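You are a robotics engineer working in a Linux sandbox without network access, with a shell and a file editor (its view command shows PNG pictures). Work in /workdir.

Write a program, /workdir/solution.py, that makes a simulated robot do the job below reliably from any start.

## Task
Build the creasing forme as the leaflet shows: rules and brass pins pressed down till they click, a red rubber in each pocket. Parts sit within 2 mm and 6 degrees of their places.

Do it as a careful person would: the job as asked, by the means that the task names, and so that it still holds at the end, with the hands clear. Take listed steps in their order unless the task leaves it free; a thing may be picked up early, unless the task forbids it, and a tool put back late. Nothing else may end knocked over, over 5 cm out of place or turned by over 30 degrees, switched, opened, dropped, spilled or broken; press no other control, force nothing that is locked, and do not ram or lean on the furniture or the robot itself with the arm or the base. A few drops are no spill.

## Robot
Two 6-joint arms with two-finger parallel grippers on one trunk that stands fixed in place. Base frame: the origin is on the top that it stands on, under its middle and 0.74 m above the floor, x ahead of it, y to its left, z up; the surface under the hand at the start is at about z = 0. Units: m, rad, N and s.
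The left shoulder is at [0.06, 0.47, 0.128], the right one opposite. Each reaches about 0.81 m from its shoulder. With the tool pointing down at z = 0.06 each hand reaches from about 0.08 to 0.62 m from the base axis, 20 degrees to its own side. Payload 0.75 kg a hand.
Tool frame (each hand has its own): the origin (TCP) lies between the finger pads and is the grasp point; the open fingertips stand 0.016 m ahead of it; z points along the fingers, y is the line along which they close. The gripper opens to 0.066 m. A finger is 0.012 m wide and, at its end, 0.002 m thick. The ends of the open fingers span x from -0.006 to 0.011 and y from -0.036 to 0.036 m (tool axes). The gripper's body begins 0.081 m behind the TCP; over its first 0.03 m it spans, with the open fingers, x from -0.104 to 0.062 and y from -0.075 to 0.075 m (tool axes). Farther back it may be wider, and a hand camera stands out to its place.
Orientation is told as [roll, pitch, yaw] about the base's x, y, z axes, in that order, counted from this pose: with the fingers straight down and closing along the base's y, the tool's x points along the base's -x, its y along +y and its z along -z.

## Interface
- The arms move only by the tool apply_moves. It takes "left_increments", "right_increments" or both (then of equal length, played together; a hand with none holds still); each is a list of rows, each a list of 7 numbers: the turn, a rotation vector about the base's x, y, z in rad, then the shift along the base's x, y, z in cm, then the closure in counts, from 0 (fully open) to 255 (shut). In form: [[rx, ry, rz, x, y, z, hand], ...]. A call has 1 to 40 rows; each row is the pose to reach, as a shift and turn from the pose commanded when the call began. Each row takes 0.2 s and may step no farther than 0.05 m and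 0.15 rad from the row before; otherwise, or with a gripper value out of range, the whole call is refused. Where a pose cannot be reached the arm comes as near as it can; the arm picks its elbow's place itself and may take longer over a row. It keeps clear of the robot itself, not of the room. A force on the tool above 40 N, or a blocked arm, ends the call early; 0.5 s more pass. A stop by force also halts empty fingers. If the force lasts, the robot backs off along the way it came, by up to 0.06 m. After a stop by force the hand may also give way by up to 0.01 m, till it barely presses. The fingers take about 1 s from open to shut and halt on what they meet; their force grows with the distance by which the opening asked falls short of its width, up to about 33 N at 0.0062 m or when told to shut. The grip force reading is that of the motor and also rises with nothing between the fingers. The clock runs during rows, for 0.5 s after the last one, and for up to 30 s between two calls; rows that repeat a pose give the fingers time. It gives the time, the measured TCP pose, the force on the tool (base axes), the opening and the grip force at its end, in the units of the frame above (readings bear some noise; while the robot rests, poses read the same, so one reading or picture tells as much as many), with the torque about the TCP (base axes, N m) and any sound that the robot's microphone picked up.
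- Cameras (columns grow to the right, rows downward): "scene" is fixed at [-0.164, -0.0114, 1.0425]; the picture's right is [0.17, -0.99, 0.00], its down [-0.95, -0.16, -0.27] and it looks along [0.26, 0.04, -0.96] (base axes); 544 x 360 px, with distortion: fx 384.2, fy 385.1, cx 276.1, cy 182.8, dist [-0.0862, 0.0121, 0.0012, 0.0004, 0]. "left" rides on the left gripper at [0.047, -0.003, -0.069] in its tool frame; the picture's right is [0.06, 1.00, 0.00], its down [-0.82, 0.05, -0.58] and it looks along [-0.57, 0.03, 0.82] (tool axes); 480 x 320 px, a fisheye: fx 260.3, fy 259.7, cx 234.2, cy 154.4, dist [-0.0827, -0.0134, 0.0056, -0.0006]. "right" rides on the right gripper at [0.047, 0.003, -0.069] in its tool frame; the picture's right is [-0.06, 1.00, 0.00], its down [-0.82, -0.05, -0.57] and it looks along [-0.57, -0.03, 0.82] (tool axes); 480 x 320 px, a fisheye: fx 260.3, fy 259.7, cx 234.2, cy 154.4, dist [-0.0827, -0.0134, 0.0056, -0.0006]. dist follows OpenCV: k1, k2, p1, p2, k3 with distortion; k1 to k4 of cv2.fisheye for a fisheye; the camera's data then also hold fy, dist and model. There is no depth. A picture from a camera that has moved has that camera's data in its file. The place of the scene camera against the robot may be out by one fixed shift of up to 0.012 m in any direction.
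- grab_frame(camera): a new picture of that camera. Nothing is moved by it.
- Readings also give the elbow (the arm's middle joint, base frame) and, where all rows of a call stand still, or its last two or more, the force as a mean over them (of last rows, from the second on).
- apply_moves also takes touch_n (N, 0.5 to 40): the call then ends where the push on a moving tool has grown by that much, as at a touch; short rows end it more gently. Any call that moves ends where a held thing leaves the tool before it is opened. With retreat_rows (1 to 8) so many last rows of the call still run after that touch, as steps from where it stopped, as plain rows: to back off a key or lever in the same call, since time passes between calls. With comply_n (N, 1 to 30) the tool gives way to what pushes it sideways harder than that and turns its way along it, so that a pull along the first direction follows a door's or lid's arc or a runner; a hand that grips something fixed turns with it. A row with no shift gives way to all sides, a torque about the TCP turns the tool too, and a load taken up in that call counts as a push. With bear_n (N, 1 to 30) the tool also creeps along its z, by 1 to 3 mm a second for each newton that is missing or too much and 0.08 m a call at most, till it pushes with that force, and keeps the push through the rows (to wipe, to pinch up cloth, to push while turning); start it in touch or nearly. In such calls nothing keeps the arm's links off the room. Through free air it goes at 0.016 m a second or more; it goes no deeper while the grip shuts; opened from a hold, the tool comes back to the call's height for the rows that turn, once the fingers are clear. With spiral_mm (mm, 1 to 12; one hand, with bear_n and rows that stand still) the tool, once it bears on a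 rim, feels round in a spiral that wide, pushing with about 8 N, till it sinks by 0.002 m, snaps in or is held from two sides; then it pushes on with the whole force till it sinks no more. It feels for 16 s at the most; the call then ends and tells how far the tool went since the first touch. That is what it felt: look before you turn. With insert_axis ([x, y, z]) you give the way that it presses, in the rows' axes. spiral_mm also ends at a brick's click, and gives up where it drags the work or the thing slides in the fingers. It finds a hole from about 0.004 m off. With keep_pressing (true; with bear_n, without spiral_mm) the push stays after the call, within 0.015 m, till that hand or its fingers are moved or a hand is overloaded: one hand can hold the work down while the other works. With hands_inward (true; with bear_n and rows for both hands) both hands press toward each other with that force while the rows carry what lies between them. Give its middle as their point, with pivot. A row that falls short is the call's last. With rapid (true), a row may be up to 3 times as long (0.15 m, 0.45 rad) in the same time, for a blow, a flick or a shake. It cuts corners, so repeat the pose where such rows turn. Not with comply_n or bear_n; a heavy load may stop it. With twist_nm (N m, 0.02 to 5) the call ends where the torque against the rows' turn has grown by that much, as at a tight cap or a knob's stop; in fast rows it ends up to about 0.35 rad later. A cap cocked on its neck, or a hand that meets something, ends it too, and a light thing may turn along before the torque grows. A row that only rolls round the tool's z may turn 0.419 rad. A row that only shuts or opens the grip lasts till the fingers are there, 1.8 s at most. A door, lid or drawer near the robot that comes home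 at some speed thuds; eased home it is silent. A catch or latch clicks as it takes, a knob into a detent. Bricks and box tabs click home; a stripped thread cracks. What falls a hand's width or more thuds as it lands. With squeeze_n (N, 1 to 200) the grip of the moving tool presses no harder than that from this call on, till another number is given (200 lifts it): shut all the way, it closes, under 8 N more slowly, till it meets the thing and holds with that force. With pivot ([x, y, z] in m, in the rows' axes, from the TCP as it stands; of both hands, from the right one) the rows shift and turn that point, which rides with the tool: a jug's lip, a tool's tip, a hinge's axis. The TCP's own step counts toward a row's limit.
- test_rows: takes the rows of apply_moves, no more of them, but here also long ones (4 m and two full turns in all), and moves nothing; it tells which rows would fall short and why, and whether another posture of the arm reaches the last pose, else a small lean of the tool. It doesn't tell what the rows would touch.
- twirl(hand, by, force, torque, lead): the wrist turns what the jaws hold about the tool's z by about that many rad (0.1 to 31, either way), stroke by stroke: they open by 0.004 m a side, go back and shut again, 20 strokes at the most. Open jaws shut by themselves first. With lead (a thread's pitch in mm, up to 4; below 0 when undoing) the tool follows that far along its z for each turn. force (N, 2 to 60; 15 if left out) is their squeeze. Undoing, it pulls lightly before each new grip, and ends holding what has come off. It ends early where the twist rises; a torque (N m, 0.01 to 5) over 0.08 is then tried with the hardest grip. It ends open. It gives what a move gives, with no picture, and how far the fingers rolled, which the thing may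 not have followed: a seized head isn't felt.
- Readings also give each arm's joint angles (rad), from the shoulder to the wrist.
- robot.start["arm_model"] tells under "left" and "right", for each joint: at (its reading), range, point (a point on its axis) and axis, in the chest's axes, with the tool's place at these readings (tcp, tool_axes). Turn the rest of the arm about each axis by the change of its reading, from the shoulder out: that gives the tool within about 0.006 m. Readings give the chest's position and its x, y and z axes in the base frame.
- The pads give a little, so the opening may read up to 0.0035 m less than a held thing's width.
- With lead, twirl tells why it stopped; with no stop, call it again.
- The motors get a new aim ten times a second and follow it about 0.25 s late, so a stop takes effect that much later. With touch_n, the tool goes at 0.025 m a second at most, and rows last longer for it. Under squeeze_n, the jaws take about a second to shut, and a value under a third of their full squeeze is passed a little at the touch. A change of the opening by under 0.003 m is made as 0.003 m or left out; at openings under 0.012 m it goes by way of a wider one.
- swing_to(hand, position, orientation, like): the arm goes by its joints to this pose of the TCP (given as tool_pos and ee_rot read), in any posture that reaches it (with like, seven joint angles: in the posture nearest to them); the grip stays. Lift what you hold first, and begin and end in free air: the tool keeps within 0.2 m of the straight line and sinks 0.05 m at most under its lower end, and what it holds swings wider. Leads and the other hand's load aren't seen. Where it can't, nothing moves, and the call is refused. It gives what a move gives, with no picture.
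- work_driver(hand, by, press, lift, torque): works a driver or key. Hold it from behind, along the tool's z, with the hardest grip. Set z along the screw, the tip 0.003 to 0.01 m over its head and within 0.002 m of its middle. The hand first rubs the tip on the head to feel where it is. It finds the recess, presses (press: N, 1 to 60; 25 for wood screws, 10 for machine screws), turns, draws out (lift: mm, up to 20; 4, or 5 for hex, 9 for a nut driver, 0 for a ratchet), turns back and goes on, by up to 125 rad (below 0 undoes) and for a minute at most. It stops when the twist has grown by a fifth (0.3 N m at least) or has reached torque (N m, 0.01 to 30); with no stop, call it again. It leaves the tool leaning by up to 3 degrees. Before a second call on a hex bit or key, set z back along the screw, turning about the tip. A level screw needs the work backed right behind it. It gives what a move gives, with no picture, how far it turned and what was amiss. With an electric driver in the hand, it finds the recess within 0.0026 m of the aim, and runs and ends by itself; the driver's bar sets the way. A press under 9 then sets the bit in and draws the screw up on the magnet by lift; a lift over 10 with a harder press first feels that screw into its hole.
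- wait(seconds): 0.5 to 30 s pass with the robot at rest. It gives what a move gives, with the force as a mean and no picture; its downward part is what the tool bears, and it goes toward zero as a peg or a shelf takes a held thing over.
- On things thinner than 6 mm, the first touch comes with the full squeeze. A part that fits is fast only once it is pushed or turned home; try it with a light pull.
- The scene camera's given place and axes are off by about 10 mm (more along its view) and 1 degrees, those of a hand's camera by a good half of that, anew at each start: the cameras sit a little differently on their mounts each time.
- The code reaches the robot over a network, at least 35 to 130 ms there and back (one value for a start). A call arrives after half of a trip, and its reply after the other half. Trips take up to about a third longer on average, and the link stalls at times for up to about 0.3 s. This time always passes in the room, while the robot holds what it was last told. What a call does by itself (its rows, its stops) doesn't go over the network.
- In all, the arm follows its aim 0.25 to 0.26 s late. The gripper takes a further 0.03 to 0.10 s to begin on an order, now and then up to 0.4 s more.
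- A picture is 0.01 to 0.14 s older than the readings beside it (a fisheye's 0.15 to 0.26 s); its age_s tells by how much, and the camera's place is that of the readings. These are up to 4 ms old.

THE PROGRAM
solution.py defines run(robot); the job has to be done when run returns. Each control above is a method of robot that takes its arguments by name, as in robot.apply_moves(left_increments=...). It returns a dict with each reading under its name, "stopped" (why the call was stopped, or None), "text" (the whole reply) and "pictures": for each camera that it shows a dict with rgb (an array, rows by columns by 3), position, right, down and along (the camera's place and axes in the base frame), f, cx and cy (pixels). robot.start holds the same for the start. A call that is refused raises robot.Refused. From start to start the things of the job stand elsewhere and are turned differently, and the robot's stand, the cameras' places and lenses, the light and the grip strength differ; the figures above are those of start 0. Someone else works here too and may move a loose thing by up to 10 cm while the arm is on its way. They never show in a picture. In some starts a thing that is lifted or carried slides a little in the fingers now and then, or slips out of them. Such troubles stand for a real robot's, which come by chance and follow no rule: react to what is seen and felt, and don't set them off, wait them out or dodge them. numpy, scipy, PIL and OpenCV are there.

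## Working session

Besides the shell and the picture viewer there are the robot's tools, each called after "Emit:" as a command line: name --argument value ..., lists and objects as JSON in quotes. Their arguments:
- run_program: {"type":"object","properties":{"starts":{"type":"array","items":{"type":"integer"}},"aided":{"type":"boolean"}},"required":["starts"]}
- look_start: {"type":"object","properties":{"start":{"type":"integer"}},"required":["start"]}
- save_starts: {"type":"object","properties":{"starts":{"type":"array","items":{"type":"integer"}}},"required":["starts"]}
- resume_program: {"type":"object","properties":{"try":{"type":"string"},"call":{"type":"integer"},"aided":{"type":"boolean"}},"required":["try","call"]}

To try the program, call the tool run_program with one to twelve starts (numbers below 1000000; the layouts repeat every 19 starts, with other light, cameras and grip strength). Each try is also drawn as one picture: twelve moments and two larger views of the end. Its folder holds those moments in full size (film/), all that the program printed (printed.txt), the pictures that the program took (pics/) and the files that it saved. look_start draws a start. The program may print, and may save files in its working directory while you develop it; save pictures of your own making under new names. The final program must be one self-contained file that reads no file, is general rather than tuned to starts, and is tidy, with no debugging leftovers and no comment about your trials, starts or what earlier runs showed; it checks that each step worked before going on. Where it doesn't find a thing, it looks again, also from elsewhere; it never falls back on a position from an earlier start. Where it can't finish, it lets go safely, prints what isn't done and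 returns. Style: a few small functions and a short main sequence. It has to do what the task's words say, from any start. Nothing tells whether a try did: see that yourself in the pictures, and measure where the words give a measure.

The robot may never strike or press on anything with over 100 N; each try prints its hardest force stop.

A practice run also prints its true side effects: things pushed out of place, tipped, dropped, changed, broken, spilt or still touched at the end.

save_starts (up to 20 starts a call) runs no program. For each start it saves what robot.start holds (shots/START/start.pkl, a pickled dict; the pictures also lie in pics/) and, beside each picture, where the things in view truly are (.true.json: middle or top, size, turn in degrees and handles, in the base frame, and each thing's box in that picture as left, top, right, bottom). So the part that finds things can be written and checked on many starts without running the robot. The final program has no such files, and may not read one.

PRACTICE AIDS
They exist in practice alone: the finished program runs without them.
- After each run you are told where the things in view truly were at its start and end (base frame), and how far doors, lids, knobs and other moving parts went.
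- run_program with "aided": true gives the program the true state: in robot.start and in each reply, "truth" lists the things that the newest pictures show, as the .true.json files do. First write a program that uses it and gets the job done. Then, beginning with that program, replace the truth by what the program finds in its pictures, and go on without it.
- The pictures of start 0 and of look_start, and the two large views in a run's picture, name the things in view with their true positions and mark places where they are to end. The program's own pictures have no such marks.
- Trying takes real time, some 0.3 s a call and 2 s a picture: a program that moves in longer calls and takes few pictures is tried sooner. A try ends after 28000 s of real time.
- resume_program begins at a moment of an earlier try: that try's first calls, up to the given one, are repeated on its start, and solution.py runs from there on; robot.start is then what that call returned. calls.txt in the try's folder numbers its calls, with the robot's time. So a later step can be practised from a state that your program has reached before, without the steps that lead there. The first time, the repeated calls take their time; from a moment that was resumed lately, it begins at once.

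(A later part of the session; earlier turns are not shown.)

View /workdir/v/a.png

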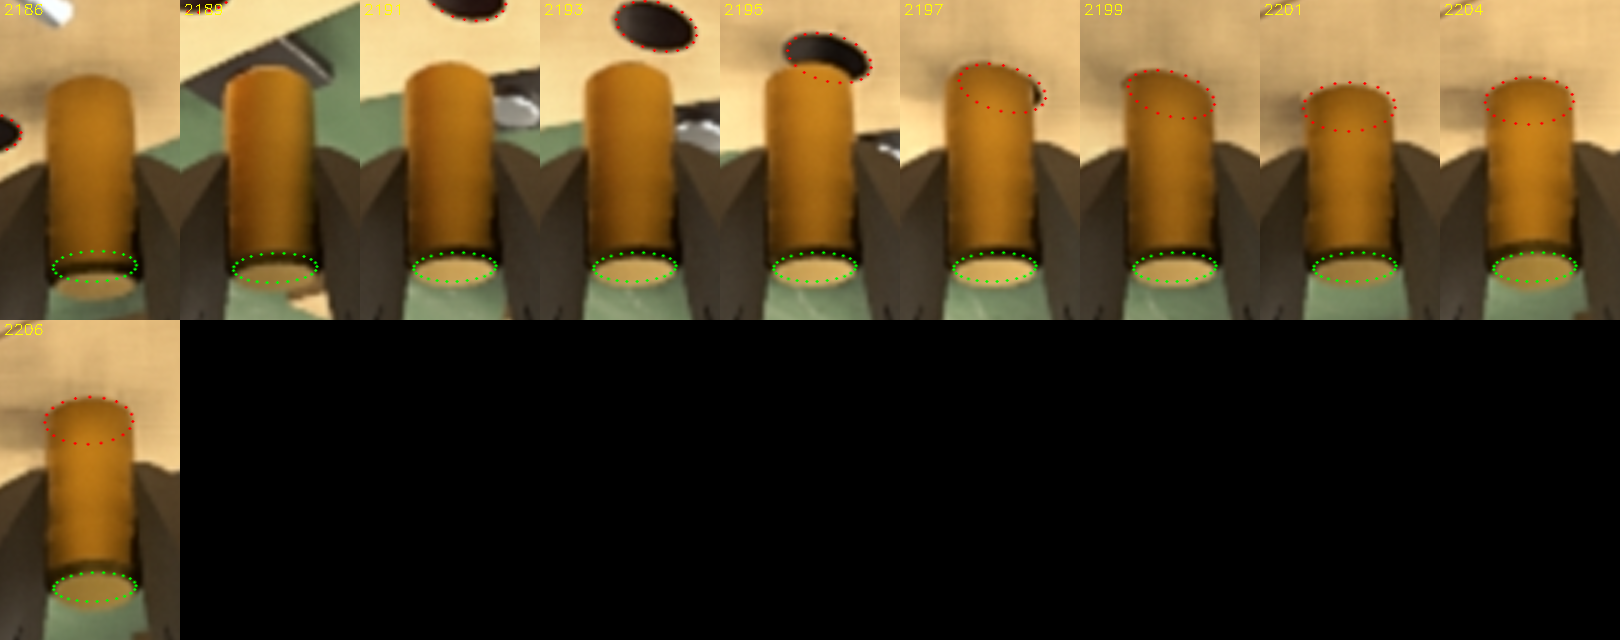

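```bash
cd /workdir && wc src/*.py && cat src/10_base.py src/20_things.py src/30_arm.py
```

```text
  196  1164  8219 src/10_base.py
  109   830  5521 src/20_things.py
  225  1380 11734 src/30_arm.py
  237  1629 12233 src/40_find.py
  370  2674 19151 src/50_work.py
  148   711  6166 src/60_main.py
 1285  8388 63024 total
"""Builds the creasing forme: long, medium and short rules, then rubbers, then brass pins."""
from collections import namedtuple
from contextlib import suppress
from itertools import product

import cv2
import numpy as np
from scipy import ndimage
from scipy.optimize import least_squares
from scipy.spatial.transform import Rotation

MM, DEG = 0.001, np.pi / 180


class Trouble(Exception):
    """A step did not work out."""


# ---------------------------------------------------------------- poses (4 x 4 matrices)

def pose(turn=(0, 0, 0), shift=(0, 0, 0)):
    T = np.eye(4)
    T[:3, :3] = Rotation.from_rotvec(turn).as_matrix()
    T[:3, 3] = shift
    return T


def at(x=0.0, y=0.0, z=0.0, yaw=0.0):
    return pose((0, 0, yaw), (x, y, z))


def from_axes(axes, origin):
    u, _, v = np.linalg.svd(np.array(axes, float).T)
    T = at(*origin)
    T[:3, :3] = u @ v
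    return T


def inv(T):
    return np.linalg.inv(T)


def apply(T, points):
    return np.asarray(points) @ T[:3, :3].T + T[:3, 3]


def gap(start, end):
    """The turn and the shift, in the outer frame, that lead from one pose to another."""
    turn = Rotation.from_matrix(end[:3, :3] @ start[:3, :3].T).as_rotvec()
    return np.r_[turn, end[:3, 3] - start[:3, 3]]


def moved(T, step):
    out = pose(step[:3]) @ T
    out[:3, 3] = T[:3, 3] + step[3:]
    return out


def yaw_of(T):
    return np.arctan2(T[1, 0], T[0, 0])


def unit(v):
    return v / (np.linalg.norm(v, axis=-1, keepdims=True) + 1e-12)


DOWN = pose((0, np.pi, 0))


# ---------------------------------------------------------------- pictures

class Picture:
    def __init__(self, data):
        self.rgb = data['rgb']
        self.pose = from_axes([data['right'], data['down'], data['along']], data['position'])
        self.focal = np.array([data['f'], data.get('fy', data['f'])])
        self.centre = np.array([data['cx'], data['cy']])
        self.dist = np.array(data.get('dist', np.zeros(5)), float)
        self.fisheye = data.get('model') == 'fisheye'
        linear = cv2.GaussianBlur((self.rgb.astype(np.float32) / 255) ** 2.2, (0, 0), 0.6)
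        self.light = linear[..., 0]
        self.warmth, self.redness = linear @ np.float32([1, 0, -1]), linear @ np.float32([1, -1.6, 0])
        self.free, self.share = np.ones(self.rgb.shape[:2], np.uint8), 0

    def pixels(self, points):
        """Where points, given in the camera's frame, appear."""
        k = self.dist
        if self.fisheye:
            r = np.hypot(points[..., 0], points[..., 1]) + 1e-12
            t = np.minimum(np.arctan2(r, points[..., 2]), 1.5)
            flat = points[..., :2] * (t * np.polyval([*k[3::-1], 1], t * t) / r)[..., None]
        else:
            x, y = np.moveaxis(points[..., :2] / np.maximum(points[..., 2:], 1e-3), -1, 0)
            r2 = np.minimum(x * x + y * y, 2)
            gain = np.polyval([k[4], k[1], k[0], 1], r2)
            flat = np.stack([x * gain + 2 * k[2] * x * y + k[3] * (r2 + 2 * x * x),
                             y * gain + 2 * k[3] * x * y + k[2] * (r2 + 2 * y * y)], -1)
        return flat * self.focal + self.centre

    def ground(self, pixel, height):
        """The point at this height that a pixel shows."""
        ray = np.r_[(pixel - self.centre) / self.focal, 1]
        for _ in range(30):
            ray[:2] += (pixel - self.pixels(ray)) / self.focal
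        ray = self.pose[:3, :3] @ ray
        return self.pose[:3, 3] + ray * (height - self.pose[2, 3]) / min(ray[2], -1e-3)

    def sample(self, image, pixels, outside=0.0):
        return ndimage.map_coordinates(image, [pixels[..., 1], pixels[..., 0]], order=1, cval=outside)

    def hide(self, pixels, margin=4):
        outline = [np.int32(np.clip(pixels, -2000, 2000))]
        cv2.fillPoly(self.free, outline, 0)
        cv2.polylines(self.free, outline, True, 0, 2 * margin)


# ---------------------------------------------------------------- fitting edge models
# An edge model is an array of samples: a point, the edge's direction, and the way to its brighter side.

def edge(a, b, brighter, step=3 * MM, trim=1 * MM):
    a, b = np.array(a, float), np.array(b, float)
    length = np.linalg.norm(b - a)
    count = max(1, int((length - 2 * trim) / step))
    along = trim + (np.arange(count) + 0.5) / count * (length - 2 * trim)
    return np.array([[a + unit(b - a) * s, unit(b - a), brighter] for s in along])


def rectangle(T, length, width, sign=1, step=3 * MM):
    """The rim of a dark patch in the plane z = 0 of T, or with sign -1 of a bright one."""
    corners = apply(T, np.array([[1, -1, 0], [1, 1, 0], [-1, 1, 0], [-1, -1, 0]]) * [length / 2, width / 2, 0])
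    return np.vstack([edge(a, b, sign * np.cross(unit(b - a), T[:3, 2]), step)
                      for a, b in zip(corners, np.roll(corners, -1, 0))])


def circle(T, radius, sign=1):
    angles = np.arange(20) * np.pi / 10
    out = np.c_[np.cos(angles), np.sin(angles), 0 * angles] @ T[:3, :3].T
    return np.stack([T[:3, 3] + radius * out, np.cross(T[:3, 2], out), sign * out], 1)


def outline(corners, T):
    """The outline of a bright convex body with these corners, at the pose T in the camera's frame."""
    seen = apply(T, corners)
    hull = corners[cv2.convexHull(np.float32(seen[:, :2] / seen[:, 2:]), returnPoints=False)[:, 0]]
    eye, parts = inv(T)[:3, 3], []
    for a, b in zip(hull, np.roll(hull, -1, 0)):
        across = unit(np.cross(b - a, a - eye))
        parts.append(edge(a, b, across * np.sign(across @ (corners.mean(0) - a)), 1 * MM, 0.1 * np.linalg.norm(b - a)))
    return np.vstack(parts)


def find_edges(pic, image, T, model, reach, contrast=0.012):
    """Searches across each sample for a step up in the image; gives its place, normal, and what was in view and found."""
    points = apply(T, model[:, 0])
    here = pic.pixels(points)
    along, bright = (pic.pixels(points + 1e-4 * model[:, k] @ T[:3, :3].T) - here for k in (1, 2))
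    along = unit(along)
    normal = np.c_[-along[:, 1], along[:, 0]]
    normal *= np.sign((normal * bright).sum(1))[:, None]
    offsets = np.arange(-reach - 1, reach + 1.1, 0.5)
    line = here[:, None] + normal[:, None] * offsets[:, None]
    profile = sum(pic.sample(image, line + k * along[:, None], np.nan) for k in (-1, 0, 1)) / 3
    slope, offsets = np.nan_to_num(profile[:, 2:] - profile[:, :-2]), offsets[1:-1]
    peak = (slope[:, 1:-1] >= slope[:, :-2]) & (slope[:, 1:-1] >= slope[:, 2:])
    best = 1 + np.argmax(peak * slope[:, 1:-1] * np.exp(-0.5 * (offsets[1:-1] / reach) ** 2), 1)
    a, b, c = (slope[np.arange(len(best)), best + k] for k in (-1, 0, 1))
    found = here + normal * (offsets[best] + np.clip(0.25 * (a - c) / (a - 2 * b + c - 1e-9), -0.25, 0.25))[:, None]
    in_view = pic.sample(pic.free, here) > 0
    return found, normal, in_view, in_view & (b >= a) & (b >= c) & (b > contrast) & (pic.sample(pic.free, found) > 0)


Fit = namedtuple('Fit', 'pose hits seen share')


def fit_pose(pic, image, guess, model, doubt, reaches=(8, 5, 3, 2), centre=None):
    """Pose of a model in the camera's frame. The guess is in doubt by these turns and shifts in the frame centre."""
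    T, total = guess, np.zeros(6)
    centre = at(z=0.1) if centre is None else centre
    prior = np.diag(1 / np.array(doubt) ** 2)
    for reach in reaches:
        found, normal, in_view, good = find_edges(pic, image, T, model, reach)
        for _ in range(4):
            points = apply(T, model[:, 0])
            here = pic.pixels(points)
            miss = ((here - found) * normal).sum(1)
            slope = np.stack([((pic.pixels(points + 1e-6 * e) - here) * normal).sum(1) / 1e-6 for e in centre[:3, :3].T], 1)
            J = np.c_[np.cross(apply(inv(centre), points), slope), slope]
            weight = good / (1 + (miss / (0.35 * reach)) ** 2) ** 2 / reach
            step = -np.linalg.solve(J.T @ (J * weight[:, None]) + prior, J.T @ (weight * miss) + prior @ total)
            T, total = centre @ pose(step[:3], step[3:]) @ inv(centre) @ T, total + step
    hits = good & (abs(miss) < 1)
    return Fit(T, hits, in_view.sum(), hits.sum() / max(in_view.sum(), 30))


def doubt_of(turn, shift):
    return np.r_[np.broadcast_to(turn, 3) * DEG, np.broadcast_to(shift, 3) * MM]


# ---------------------------------------------------------------- the things, as the leaflet and the racks have them

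class Kind:
    """A kind of part. Its own frame has the origin in the middle of its top and x along its length.
    Its tint is the colour that it has more of than the wood has, and the one that it has less of."""

    def __init__(self, name, size, proud, grip_depth, squeeze, tilt, tint):
        self.name, self.squeeze, self.tilt, self.tint = name, squeeze, np.array(tilt) * DEG, ['rgb'.index(c) for c in tint]
        self.size, self.proud, self.grip_depth = np.array(size) * MM, proud * MM, grip_depth * MM
        self.corners = np.array([[x, y, z] for x in (-0.5, 0.5) for y in (-0.5, 0.5) for z in (0, -1)]) * self.size


LONG = Kind('long rule', (84, 3, 23), 11, 9, 200, (12, 6), 'bg')
MEDIUM = Kind('medium rule', (54, 3, 23), 11, 9, 200, (10, 8), 'bg')
SHORT = Kind('short rule', (34, 3, 23), 11, 9, 200, (10, 10), 'bg')
RUBBER = Kind('rubber', (28, 16, 18), 13, 8, 20, (14, 8), 'rg')
PIN = Kind('brass pin', (10, 10, 23), 11, 9, 200, (15, 0), 'gb')
RULES = [LONG, MEDIUM, SHORT]
PIN.corners = np.array([[r * np.cos(a), r * np.sin(a), -z] for a in np.arange(24) * np.pi / 12
                        for r, z in ((4.2, 0), (5, 0.8), (5, 22.2), (4.2, 23))]) * MM
BOARD_TOP, RACK_PROUD = 18 * MM, 14.4 * MM


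class Seat:
    """A slot, pocket or hole: its middle on the board's top, with x along its length."""

    def __init__(self, kind, x, y, yaw=0, proud=None, full=False):
        self.kind, self.pose = kind, at(x * MM, y * MM, 0, yaw * DEG)
        self.full, self.fast, self.high, self.goal = full, False, 0, self
        self.top = self.pose @ at(z=kind.proud if proud is None else proud)
        outward = 1 if self.pose[:3, 3] @ self.pose[:3, 1] > 0 else -1
        self.beside = self.pose @ {RUBBER: at(x=22 * MM), PIN: at(y=14 * MM)}.get(kind, at(y=8 * MM * outward))


class Board:
    """The forme or a rack. Each arm keeps its own idea of where the board's top lies, which stays near its anchor if it has one."""

    def __init__(self, name, size, seats, fixed=False):
        self.name, self.size, self.seats, self.fixed = name, np.array(size) * MM, seats, fixed
        self.pose, self.anchor = {}, {}

    def seats_for(self, kind):
        return [seat for seat in self.seats if seat.kind is kind]

    def place_for(self, arm):
        return self.pose.get(arm, next(iter(self.pose.values())))

    def model(self):
        parts = [rectangle(at(), *self.size, sign=-1, step=4 * MM)]
        for seat in self.seats:
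            length, width, _ = seat.kind.size
            play = 0.9 * MM if seat.kind is RUBBER else 0.4 * MM
            if seat.full and seat.kind in RULES:
                parts.append(rectangle(seat.top, length, width - 0.4 * MM))
            elif not seat.full:
                parts.append(circle(seat.pose, width / 2) if seat.kind is PIN else rectangle(seat.pose, length + play, width + play))
        return np.vstack(parts)

    def fit(self, pic, guess, doubt, reaches):
        return fit_pose(pic, pic.warmth, guess, self.model(), doubt, reaches)


class LooseRubber(Board):
    """A rubber that stands on the top: a board with one seat."""

    def __init__(self):
        super().__init__('rubber', (28, 16), [Seat(RUBBER, 0, 0, proud=0, full=True)])

    def fit(self, pic, guess, doubt, reaches):
        for reach in (reaches, reaches[-2:]):
            fit = fit_pose(pic, pic.redness, guess, outline(RUBBER.corners, guess), doubt * [0.2, 0.2, 4, 1, 1, 0.3], reach, guess)
            guess = fit.pose
        return fit


def make_boards():
    forme = Board('forme', (270, 216),
                  [Seat(LONG, x, 0, 90) for x in (60, 0, -40, -100)]
                  + [Seat(MEDIUM, x, y) for x, y in ((-70, 85), (-70, 47), (30, -85), (30, -47))]
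                  + [Seat(SHORT, x, y) for x in (-20, 80) for y in (47, -47)]
                  + [Seat(RUBBER, x, 0, 90) for x in (-70, -20, 30, 80)]
                  + [Seat(PIN, x, y) for x, y in ((119, 18), (100, -88), (-85, -88))], fixed=True)
    rows = (-54, -18, 18, 54)
    long_rack = Board('rack of long rules', (149, 149), [Seat(LONG, x, 22, 90, RACK_PROUD, True) for x in rows]
                      + [Seat(PIN, x, -54, 0, RACK_PROUD, True) for x in (-45, 0, 45)])
    short_rack = Board('rack of short rules', (149, 149),
                       [Seat(kind, x, y, 0, RACK_PROUD, True) for kind, x in ((MEDIUM, -32), (SHORT, 42)) for y in rows])
    return forme, [long_rack, short_rack]


# Outer, end and inner edge of a finger (tool frame, y from its pad), each with the way off the finger.
FINGER = np.array([[[6.3, 2.2, 15], [11.45, 14.45, -12], [0, 1000, 0]],
                   [[5, -0.2, 16], [-4, -0.1, 16.35], [0, -1000, 0]],
                   [[-5.6, 0.3, 12], [-22.9, 5.15, -35], [0, -1000, 0]]]) * MM
FINGERTIP = 16 * MM
HAND = np.array([[x, y, -81] for x in (-104, 62) for y in (-75, 75)]) * MM


def finger_model(opening):
    return np.vstack([edge((a + [0, opening / 2, 0]) * mirror, (b + [0, opening / 2, 0]) * mirror, off * mirror, 1 * MM, 0)
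                      for mirror in np.array([[1, 1, 1], [1, -1, 1]]) for a, b, off in FINGER])


def finger_outline(opening, side):
    corners = np.array([[16, 90, -26], [16, 25, -25], [6.3, 0, 17], [-5, 0, 17], [-40, 9, -70], [-40, 90, -70]]) * MM
    corners = (corners + [0, opening / 2, 0]) * [1, side, 1]
    return np.vstack([np.linspace(a, b, 8) for a, b in zip(corners, np.roll(corners, -1, 0))])


# ---------------------------------------------------------------- an arm

JOINTS = [0, 1, 3, 4, 5, 6]
STIFFNESS = np.array([43, 265, 227, 10, 37, 10])
SLACK = np.array([0.3, 2.5, 0.5, 0.3, 0.3, 0.3]) / 1000
FULL_OPENING = 66 * MM
STRETCHED = 0.55


def detour(points, centre, room):
    """Bends a line of points so that it keeps this much room round an upright obstacle, as far as its ends allow."""
    out = (points - centre) * [1, 1, 0]
    distance, along = np.linalg.norm(out, axis=1), np.linalg.norm(points - points[0], axis=1)
    wanted = np.minimum(room, np.minimum(distance[0] + along, distance[-1] + along[::-1]))
    return points + unit(out) * np.maximum(wanted - distance, 0)[:, None]


class Arm:
    """Moves one arm and sees with its camera. Poses are true ones: the readings, corrected by what the camera saw."""

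    def __init__(self, robot, side):
        model, chest = robot.start['arm_model'][side], np.array(robot.start['chest position'])
        self.robot, self.side, self.other, self.parked = robot, side, None, False
        self.grip, self.load, self.held, self.heard, self.failed_at = 0, None, None, '', []
        self.home, self.range = np.array(model['at'])[JOINTS], np.array(model['range'])[JOINTS]
        self.axes, self.points = unit(np.array(model['axis'])[JOINTS]), np.array(model['point'])[JOINTS] + chest
        self.home_tool = from_axes(model['tool_axes'], model['tcp'] + chest)
        self.shoulder = self.points[1]
        self.offsets, self.way = np.zeros(6), np.zeros(6)
        self.read(robot.start)
        self.settle()
        self.camera = inv(self.forward(self.joints)) @ Picture(robot.start['pictures'][side]).pose

    def read(self, reply):
        self.reply = reply
        self.joints = np.array(reply[self.side + '_joint angles'])[JOINTS]
        self.opening = reply[self.side + '_opening']
        self.heard += str(reply.get('heard', ''))

    @property
    def clicked(self):
        return self.heard.rfind('snap') > self.heard.rfind('pop')

    def forward(self, joints, jacobian=False):
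        T, axes, points = np.eye(4), [], []
        turns = Rotation.from_rotvec(self.axes * (joints - self.home)[:, None]).as_matrix()
        for axis, point, turn in zip(self.axes, self.points, turns):
            axes.append(T[:3, :3] @ axis)
            points.append(apply(T, point))
            T[:3, 3] += T[:3, :3] @ (point - turn @ point)
            T[:3, :3] = T[:3, :3] @ turn
        T = T @ self.home_tool
        return (T, np.hstack([axes, np.cross(axes, T[:3, 3] - points)]).T) if jacobian else T

    @property
    def tool(self):
        return self.forward(self.joints + self.offsets)

    def heading(self, point):
        """The yaw at which the hand's camera looks away from the shoulder."""
        return np.arctan2(*(point[:2] - self.shoulder[:2])[::-1])

    def solve(self, target, seed=None):
        """The joint readings that truly put the tool at the target, elbow up; None if there are none."""
        if seed is None:
            bearing = self.heading(target[:3, 3])
            roll = (yaw_of(target @ DOWN) - bearing + np.pi) % (2 * np.pi) - np.pi
            waist = self.home[0] + self.axes[0, 2] * (bearing - self.heading(self.points[4]))
            seed = np.array([waist, 0.3, 1.6, 0, 1.2, np.sign(self.axes[5, 2]) * roll])
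        joints = seed + self.offsets
        for _ in range(20):
            T, J = self.forward(joints, True)
            error = gap(T, target)
            if abs(error).max() < 1e-5:
                joints = joints - self.offsets
                return joints if (abs(joints - self.range.mean(1)) < np.diff(self.range)[:, 0] / 2 - 0.04).all() else None
            step = np.linalg.solve(J.T @ J + 1e-6 * np.eye(6), J.T @ error)
            joints = joints + step / max(1, abs(step).max() / 0.4)
        return None

    def crowding(self, T):
        """By how much the hand, at this tool pose, is too near its arm's base or the camera pole."""
        low, high, middle, front = apply(T, np.array([[0, 0, -55], [0, 0, -200], [0, 0, -90], [-100, 0, -95]]) * MM)[:, :2]
        base = min(np.linalg.norm(point - self.shoulder[:2]) for point in (low, high))
        behind_pole = 0.112 - middle[0] if middle[1] * self.shoulder[1] < 0 else 0
        return max(0, 0.175 - base, 0.11 - np.linalg.norm(middle), 0.05 - np.linalg.norm(front), behind_pole)

    def command(self, joints, wrench=np.zeros(6)):
        """The aim that brings the soft joints to these angles against sag and friction, and exerts a wrench there."""
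        T, J = self.forward(joints + self.offsets, True)
        reach = np.linalg.norm((T[:3, 3] - self.shoulder)[:2])
        sag = np.array([0, 3 - 60 * reach, -7, 0, 0, 0]) / 1000
        play = np.array([2, 8 + 25 * reach, 5.8, 2.2, 2.7, 3.5]) / 1000
        return joints + sag + self.way * play + J.T @ wrench / STIFFNESS

    def settle(self):
        """In free air: takes the place that the arm has reached as the one it was sent to."""
        self.want, self.turned, self.aim = self.joints, self.joints, self.command(self.joints)

    def relax(self):
        """In touch: stops pushing, and stays where it is."""
        self.want, self.turned, self.way = self.joints, self.joints, np.zeros(6)
        self.play([self.joints], rest=0)

    def play(self, path, wrenches=None, rest=2, **options):
        """Leads the joints through a list of angles and lets them come to rest."""
        aims = [self.aim]
        for joints, wrench in zip(path, wrenches or np.zeros((len(path), 6))):
            before = self.way[1]
            self.turned = np.where(self.way * (joints - self.turned) > 0, joints, self.turned)
            self.way = np.where(abs(joints - self.turned) > SLACK, np.sign(joints - self.turned), self.way)
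            if self.way[1] != before:
                aims.append(self.command(self.want, wrench))
            self.want = joints
            aims.append(self.command(joints, wrench))
        poses = [self.forward(self.aim)]
        for a, b in zip(aims, aims[1:]):
            step = gap(self.forward(a), self.forward(b))
            count = 1 + int(max(np.linalg.norm(step[:3]) / 0.145, np.linalg.norm(step[3:]) / 0.048))
            poses += [self.forward(q) for q in np.linspace(a, b, count + 1)[1:]]
        poses, self.aim = poses + poses[-1:] * rest, aims[-1]
        for first in range(0, len(poses) - 1, 40):
            rows = [[*(gap(poses[first], T) * [1, 1, 1, 100, 100, 100]).tolist(), self.grip] for T in poses[first + 1:first + 41]]
            fault = self.send(rows, options)
            if fault:
                self.way = np.zeros(6)
                self.settle()
                raise Trouble(fault)

    def send(self, rows, options):
        """Plays rows on the robot; gives what went wrong, if anything did."""
        try:
            self.read(self.robot.apply_moves(**{self.side + '_increments': rows}, **options))
        except self.robot.Refused as refusal:
            return str(refusal)
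        brief(self)
        return self.reply['stopped'] or 'out of reach' in self.reply['text'] and 'the arm fell short'

    def follow(self, targets, forces=None, point=None, dead=(0, 0.012), **options):
        """Leads the tool through poses, pushing with these forces at a point. The shoulder, which sticks the most, is not
        turned for a step within its dead band, onward and back: the tool leans a little about the point instead."""
        path, wrenches = [self.want], []
        for target, force in zip(targets, np.zeros((len(targets), 3)) if forces is None else forces):
            joints, lever = self.solve(target, path[-1]), np.zeros(3) if point is None else point - target[:3, 3]
            if joints is None:
                raise Trouble('a pose is out of reach')
            back = path[-1][1] - joints[1]
            if -dead[0] < back * self.way[1] < dead[1] and self.way[1]:
                J = self.forward(joints + self.offsets, True)[1]
                lean = np.linalg.solve(J, np.r_[J[:3, 1], np.cross(lever, J[:3, 1])])
                joints = joints + lean * back / lean[1]
            path.append(joints)
            wrenches.append(np.r_[np.cross(lever, force), force])
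        self.play(path[1:], wrenches, **options)

    def go(self, target, step=35 * MM, **options):
        """Goes on a straight line to a pose in free air."""
        start = self.forward(self.want + self.offsets)
        way = gap(start, target)
        count = 1 + int(max(np.linalg.norm(way[:3]) / 0.13, np.linalg.norm(way[3:]) / step))
        self.follow([moved(start, way * (k + 1) / count) for k in range(count)], **options)
        self.settle()

    def travel(self, target, parking=False):
        """Goes to a pose above the work, whichever way round the wrist has to turn, once the other arm is away."""
        goal, self.parked = self.solve(target), False
        if goal is None:
            raise Trouble('a pose is out of reach')
        if not parking:
            self.other.park()
        start = self.forward(self.want + self.offsets)[:3, 3]
        count = 1 + int(max(np.linalg.norm(target[:3, 3] - start) / (42 * MM), np.linalg.norm(gap(self.tool, target)[:3]) / 0.13,
                            abs(goal - self.want)[5] / 0.2))
        path, points = [], detour(detour(np.linspace(start, target[:3, 3], count + 1), self.shoulder, 0.21), np.zeros(3), 0.16)
        for joints, point in zip(np.linspace(self.want, goal, count + 1)[1:], points[1:]):
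            T = self.forward(joints + self.offsets)
            T[:3, 3] = point
            straight = self.solve(T, joints)
            path.append(joints if straight is None else straight)
        self.play(path)
        self.settle()

    def rise(self, height):
        """Goes straight up, at first slowly, from where the tool is; by the shoulder alone where there is no straight way.
        If it is stopped once clear of the work, as by the robot's own body, it steps toward the middle of its reach."""
        start, J = self.forward(self.joints + self.offsets, True)
        self.settle()
        path = [self.joints]
        for z in (2 * MM, 6 * MM, 11 * MM, 17 * MM, height):
            joints = self.solve(at(z=z) @ start, path[-1])
            if joints is None or abs(joints - path[-1]).max() > 0.4:
                joints = path[-1] + np.eye(6)[1] * (start[2, 3] + z - self.forward(path[-1] + self.offsets)[2, 3]) / J[5, 1]
            path.append(joints)
        try:
            self.play(path[1:], rest=0)
        except Trouble:
            if self.tool[2, 3] < 50 * MM:
                raise
            out = (start[:3, 3] - self.shoulder) * [1, 1, 0]
            aside = at(*unit(out) * np.sign(0.28 - np.linalg.norm(out)) * 35 * MM)
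            self.follow([aside @ self.tool, aside @ at(z=height) @ start])
        self.settle()

    def park(self):
        if not self.parked:
            point = self.shoulder + [0.25, 0, 0.11]
            self.travel(at(*point) @ DOWN, parking=True)
            self.parked = True

    def open_to(self, width):
        """Sets the opening for the moves to come."""
        self.grip = int(round(255 * (1 - width / FULL_OPENING)))

    def look(self, masked=True):
        reply = self.robot.grab_frame(camera=self.side)
        self.heard += str(reply.get('heard', ''))
        pic = Picture(reply['pictures'][self.side])
        rows, columns = np.indices(pic.free.shape)
        pic.free[np.hypot(columns - pic.centre[0], rows - pic.centre[1]) > 0.88 * pic.focal[0]] = 0
        for side in (1, -1) * masked:
            pic.hide(pic.pixels(apply(inv(self.camera), finger_outline(self.opening, side))), 3)
        pic.pose = self.tool @ self.camera
        return pic
```

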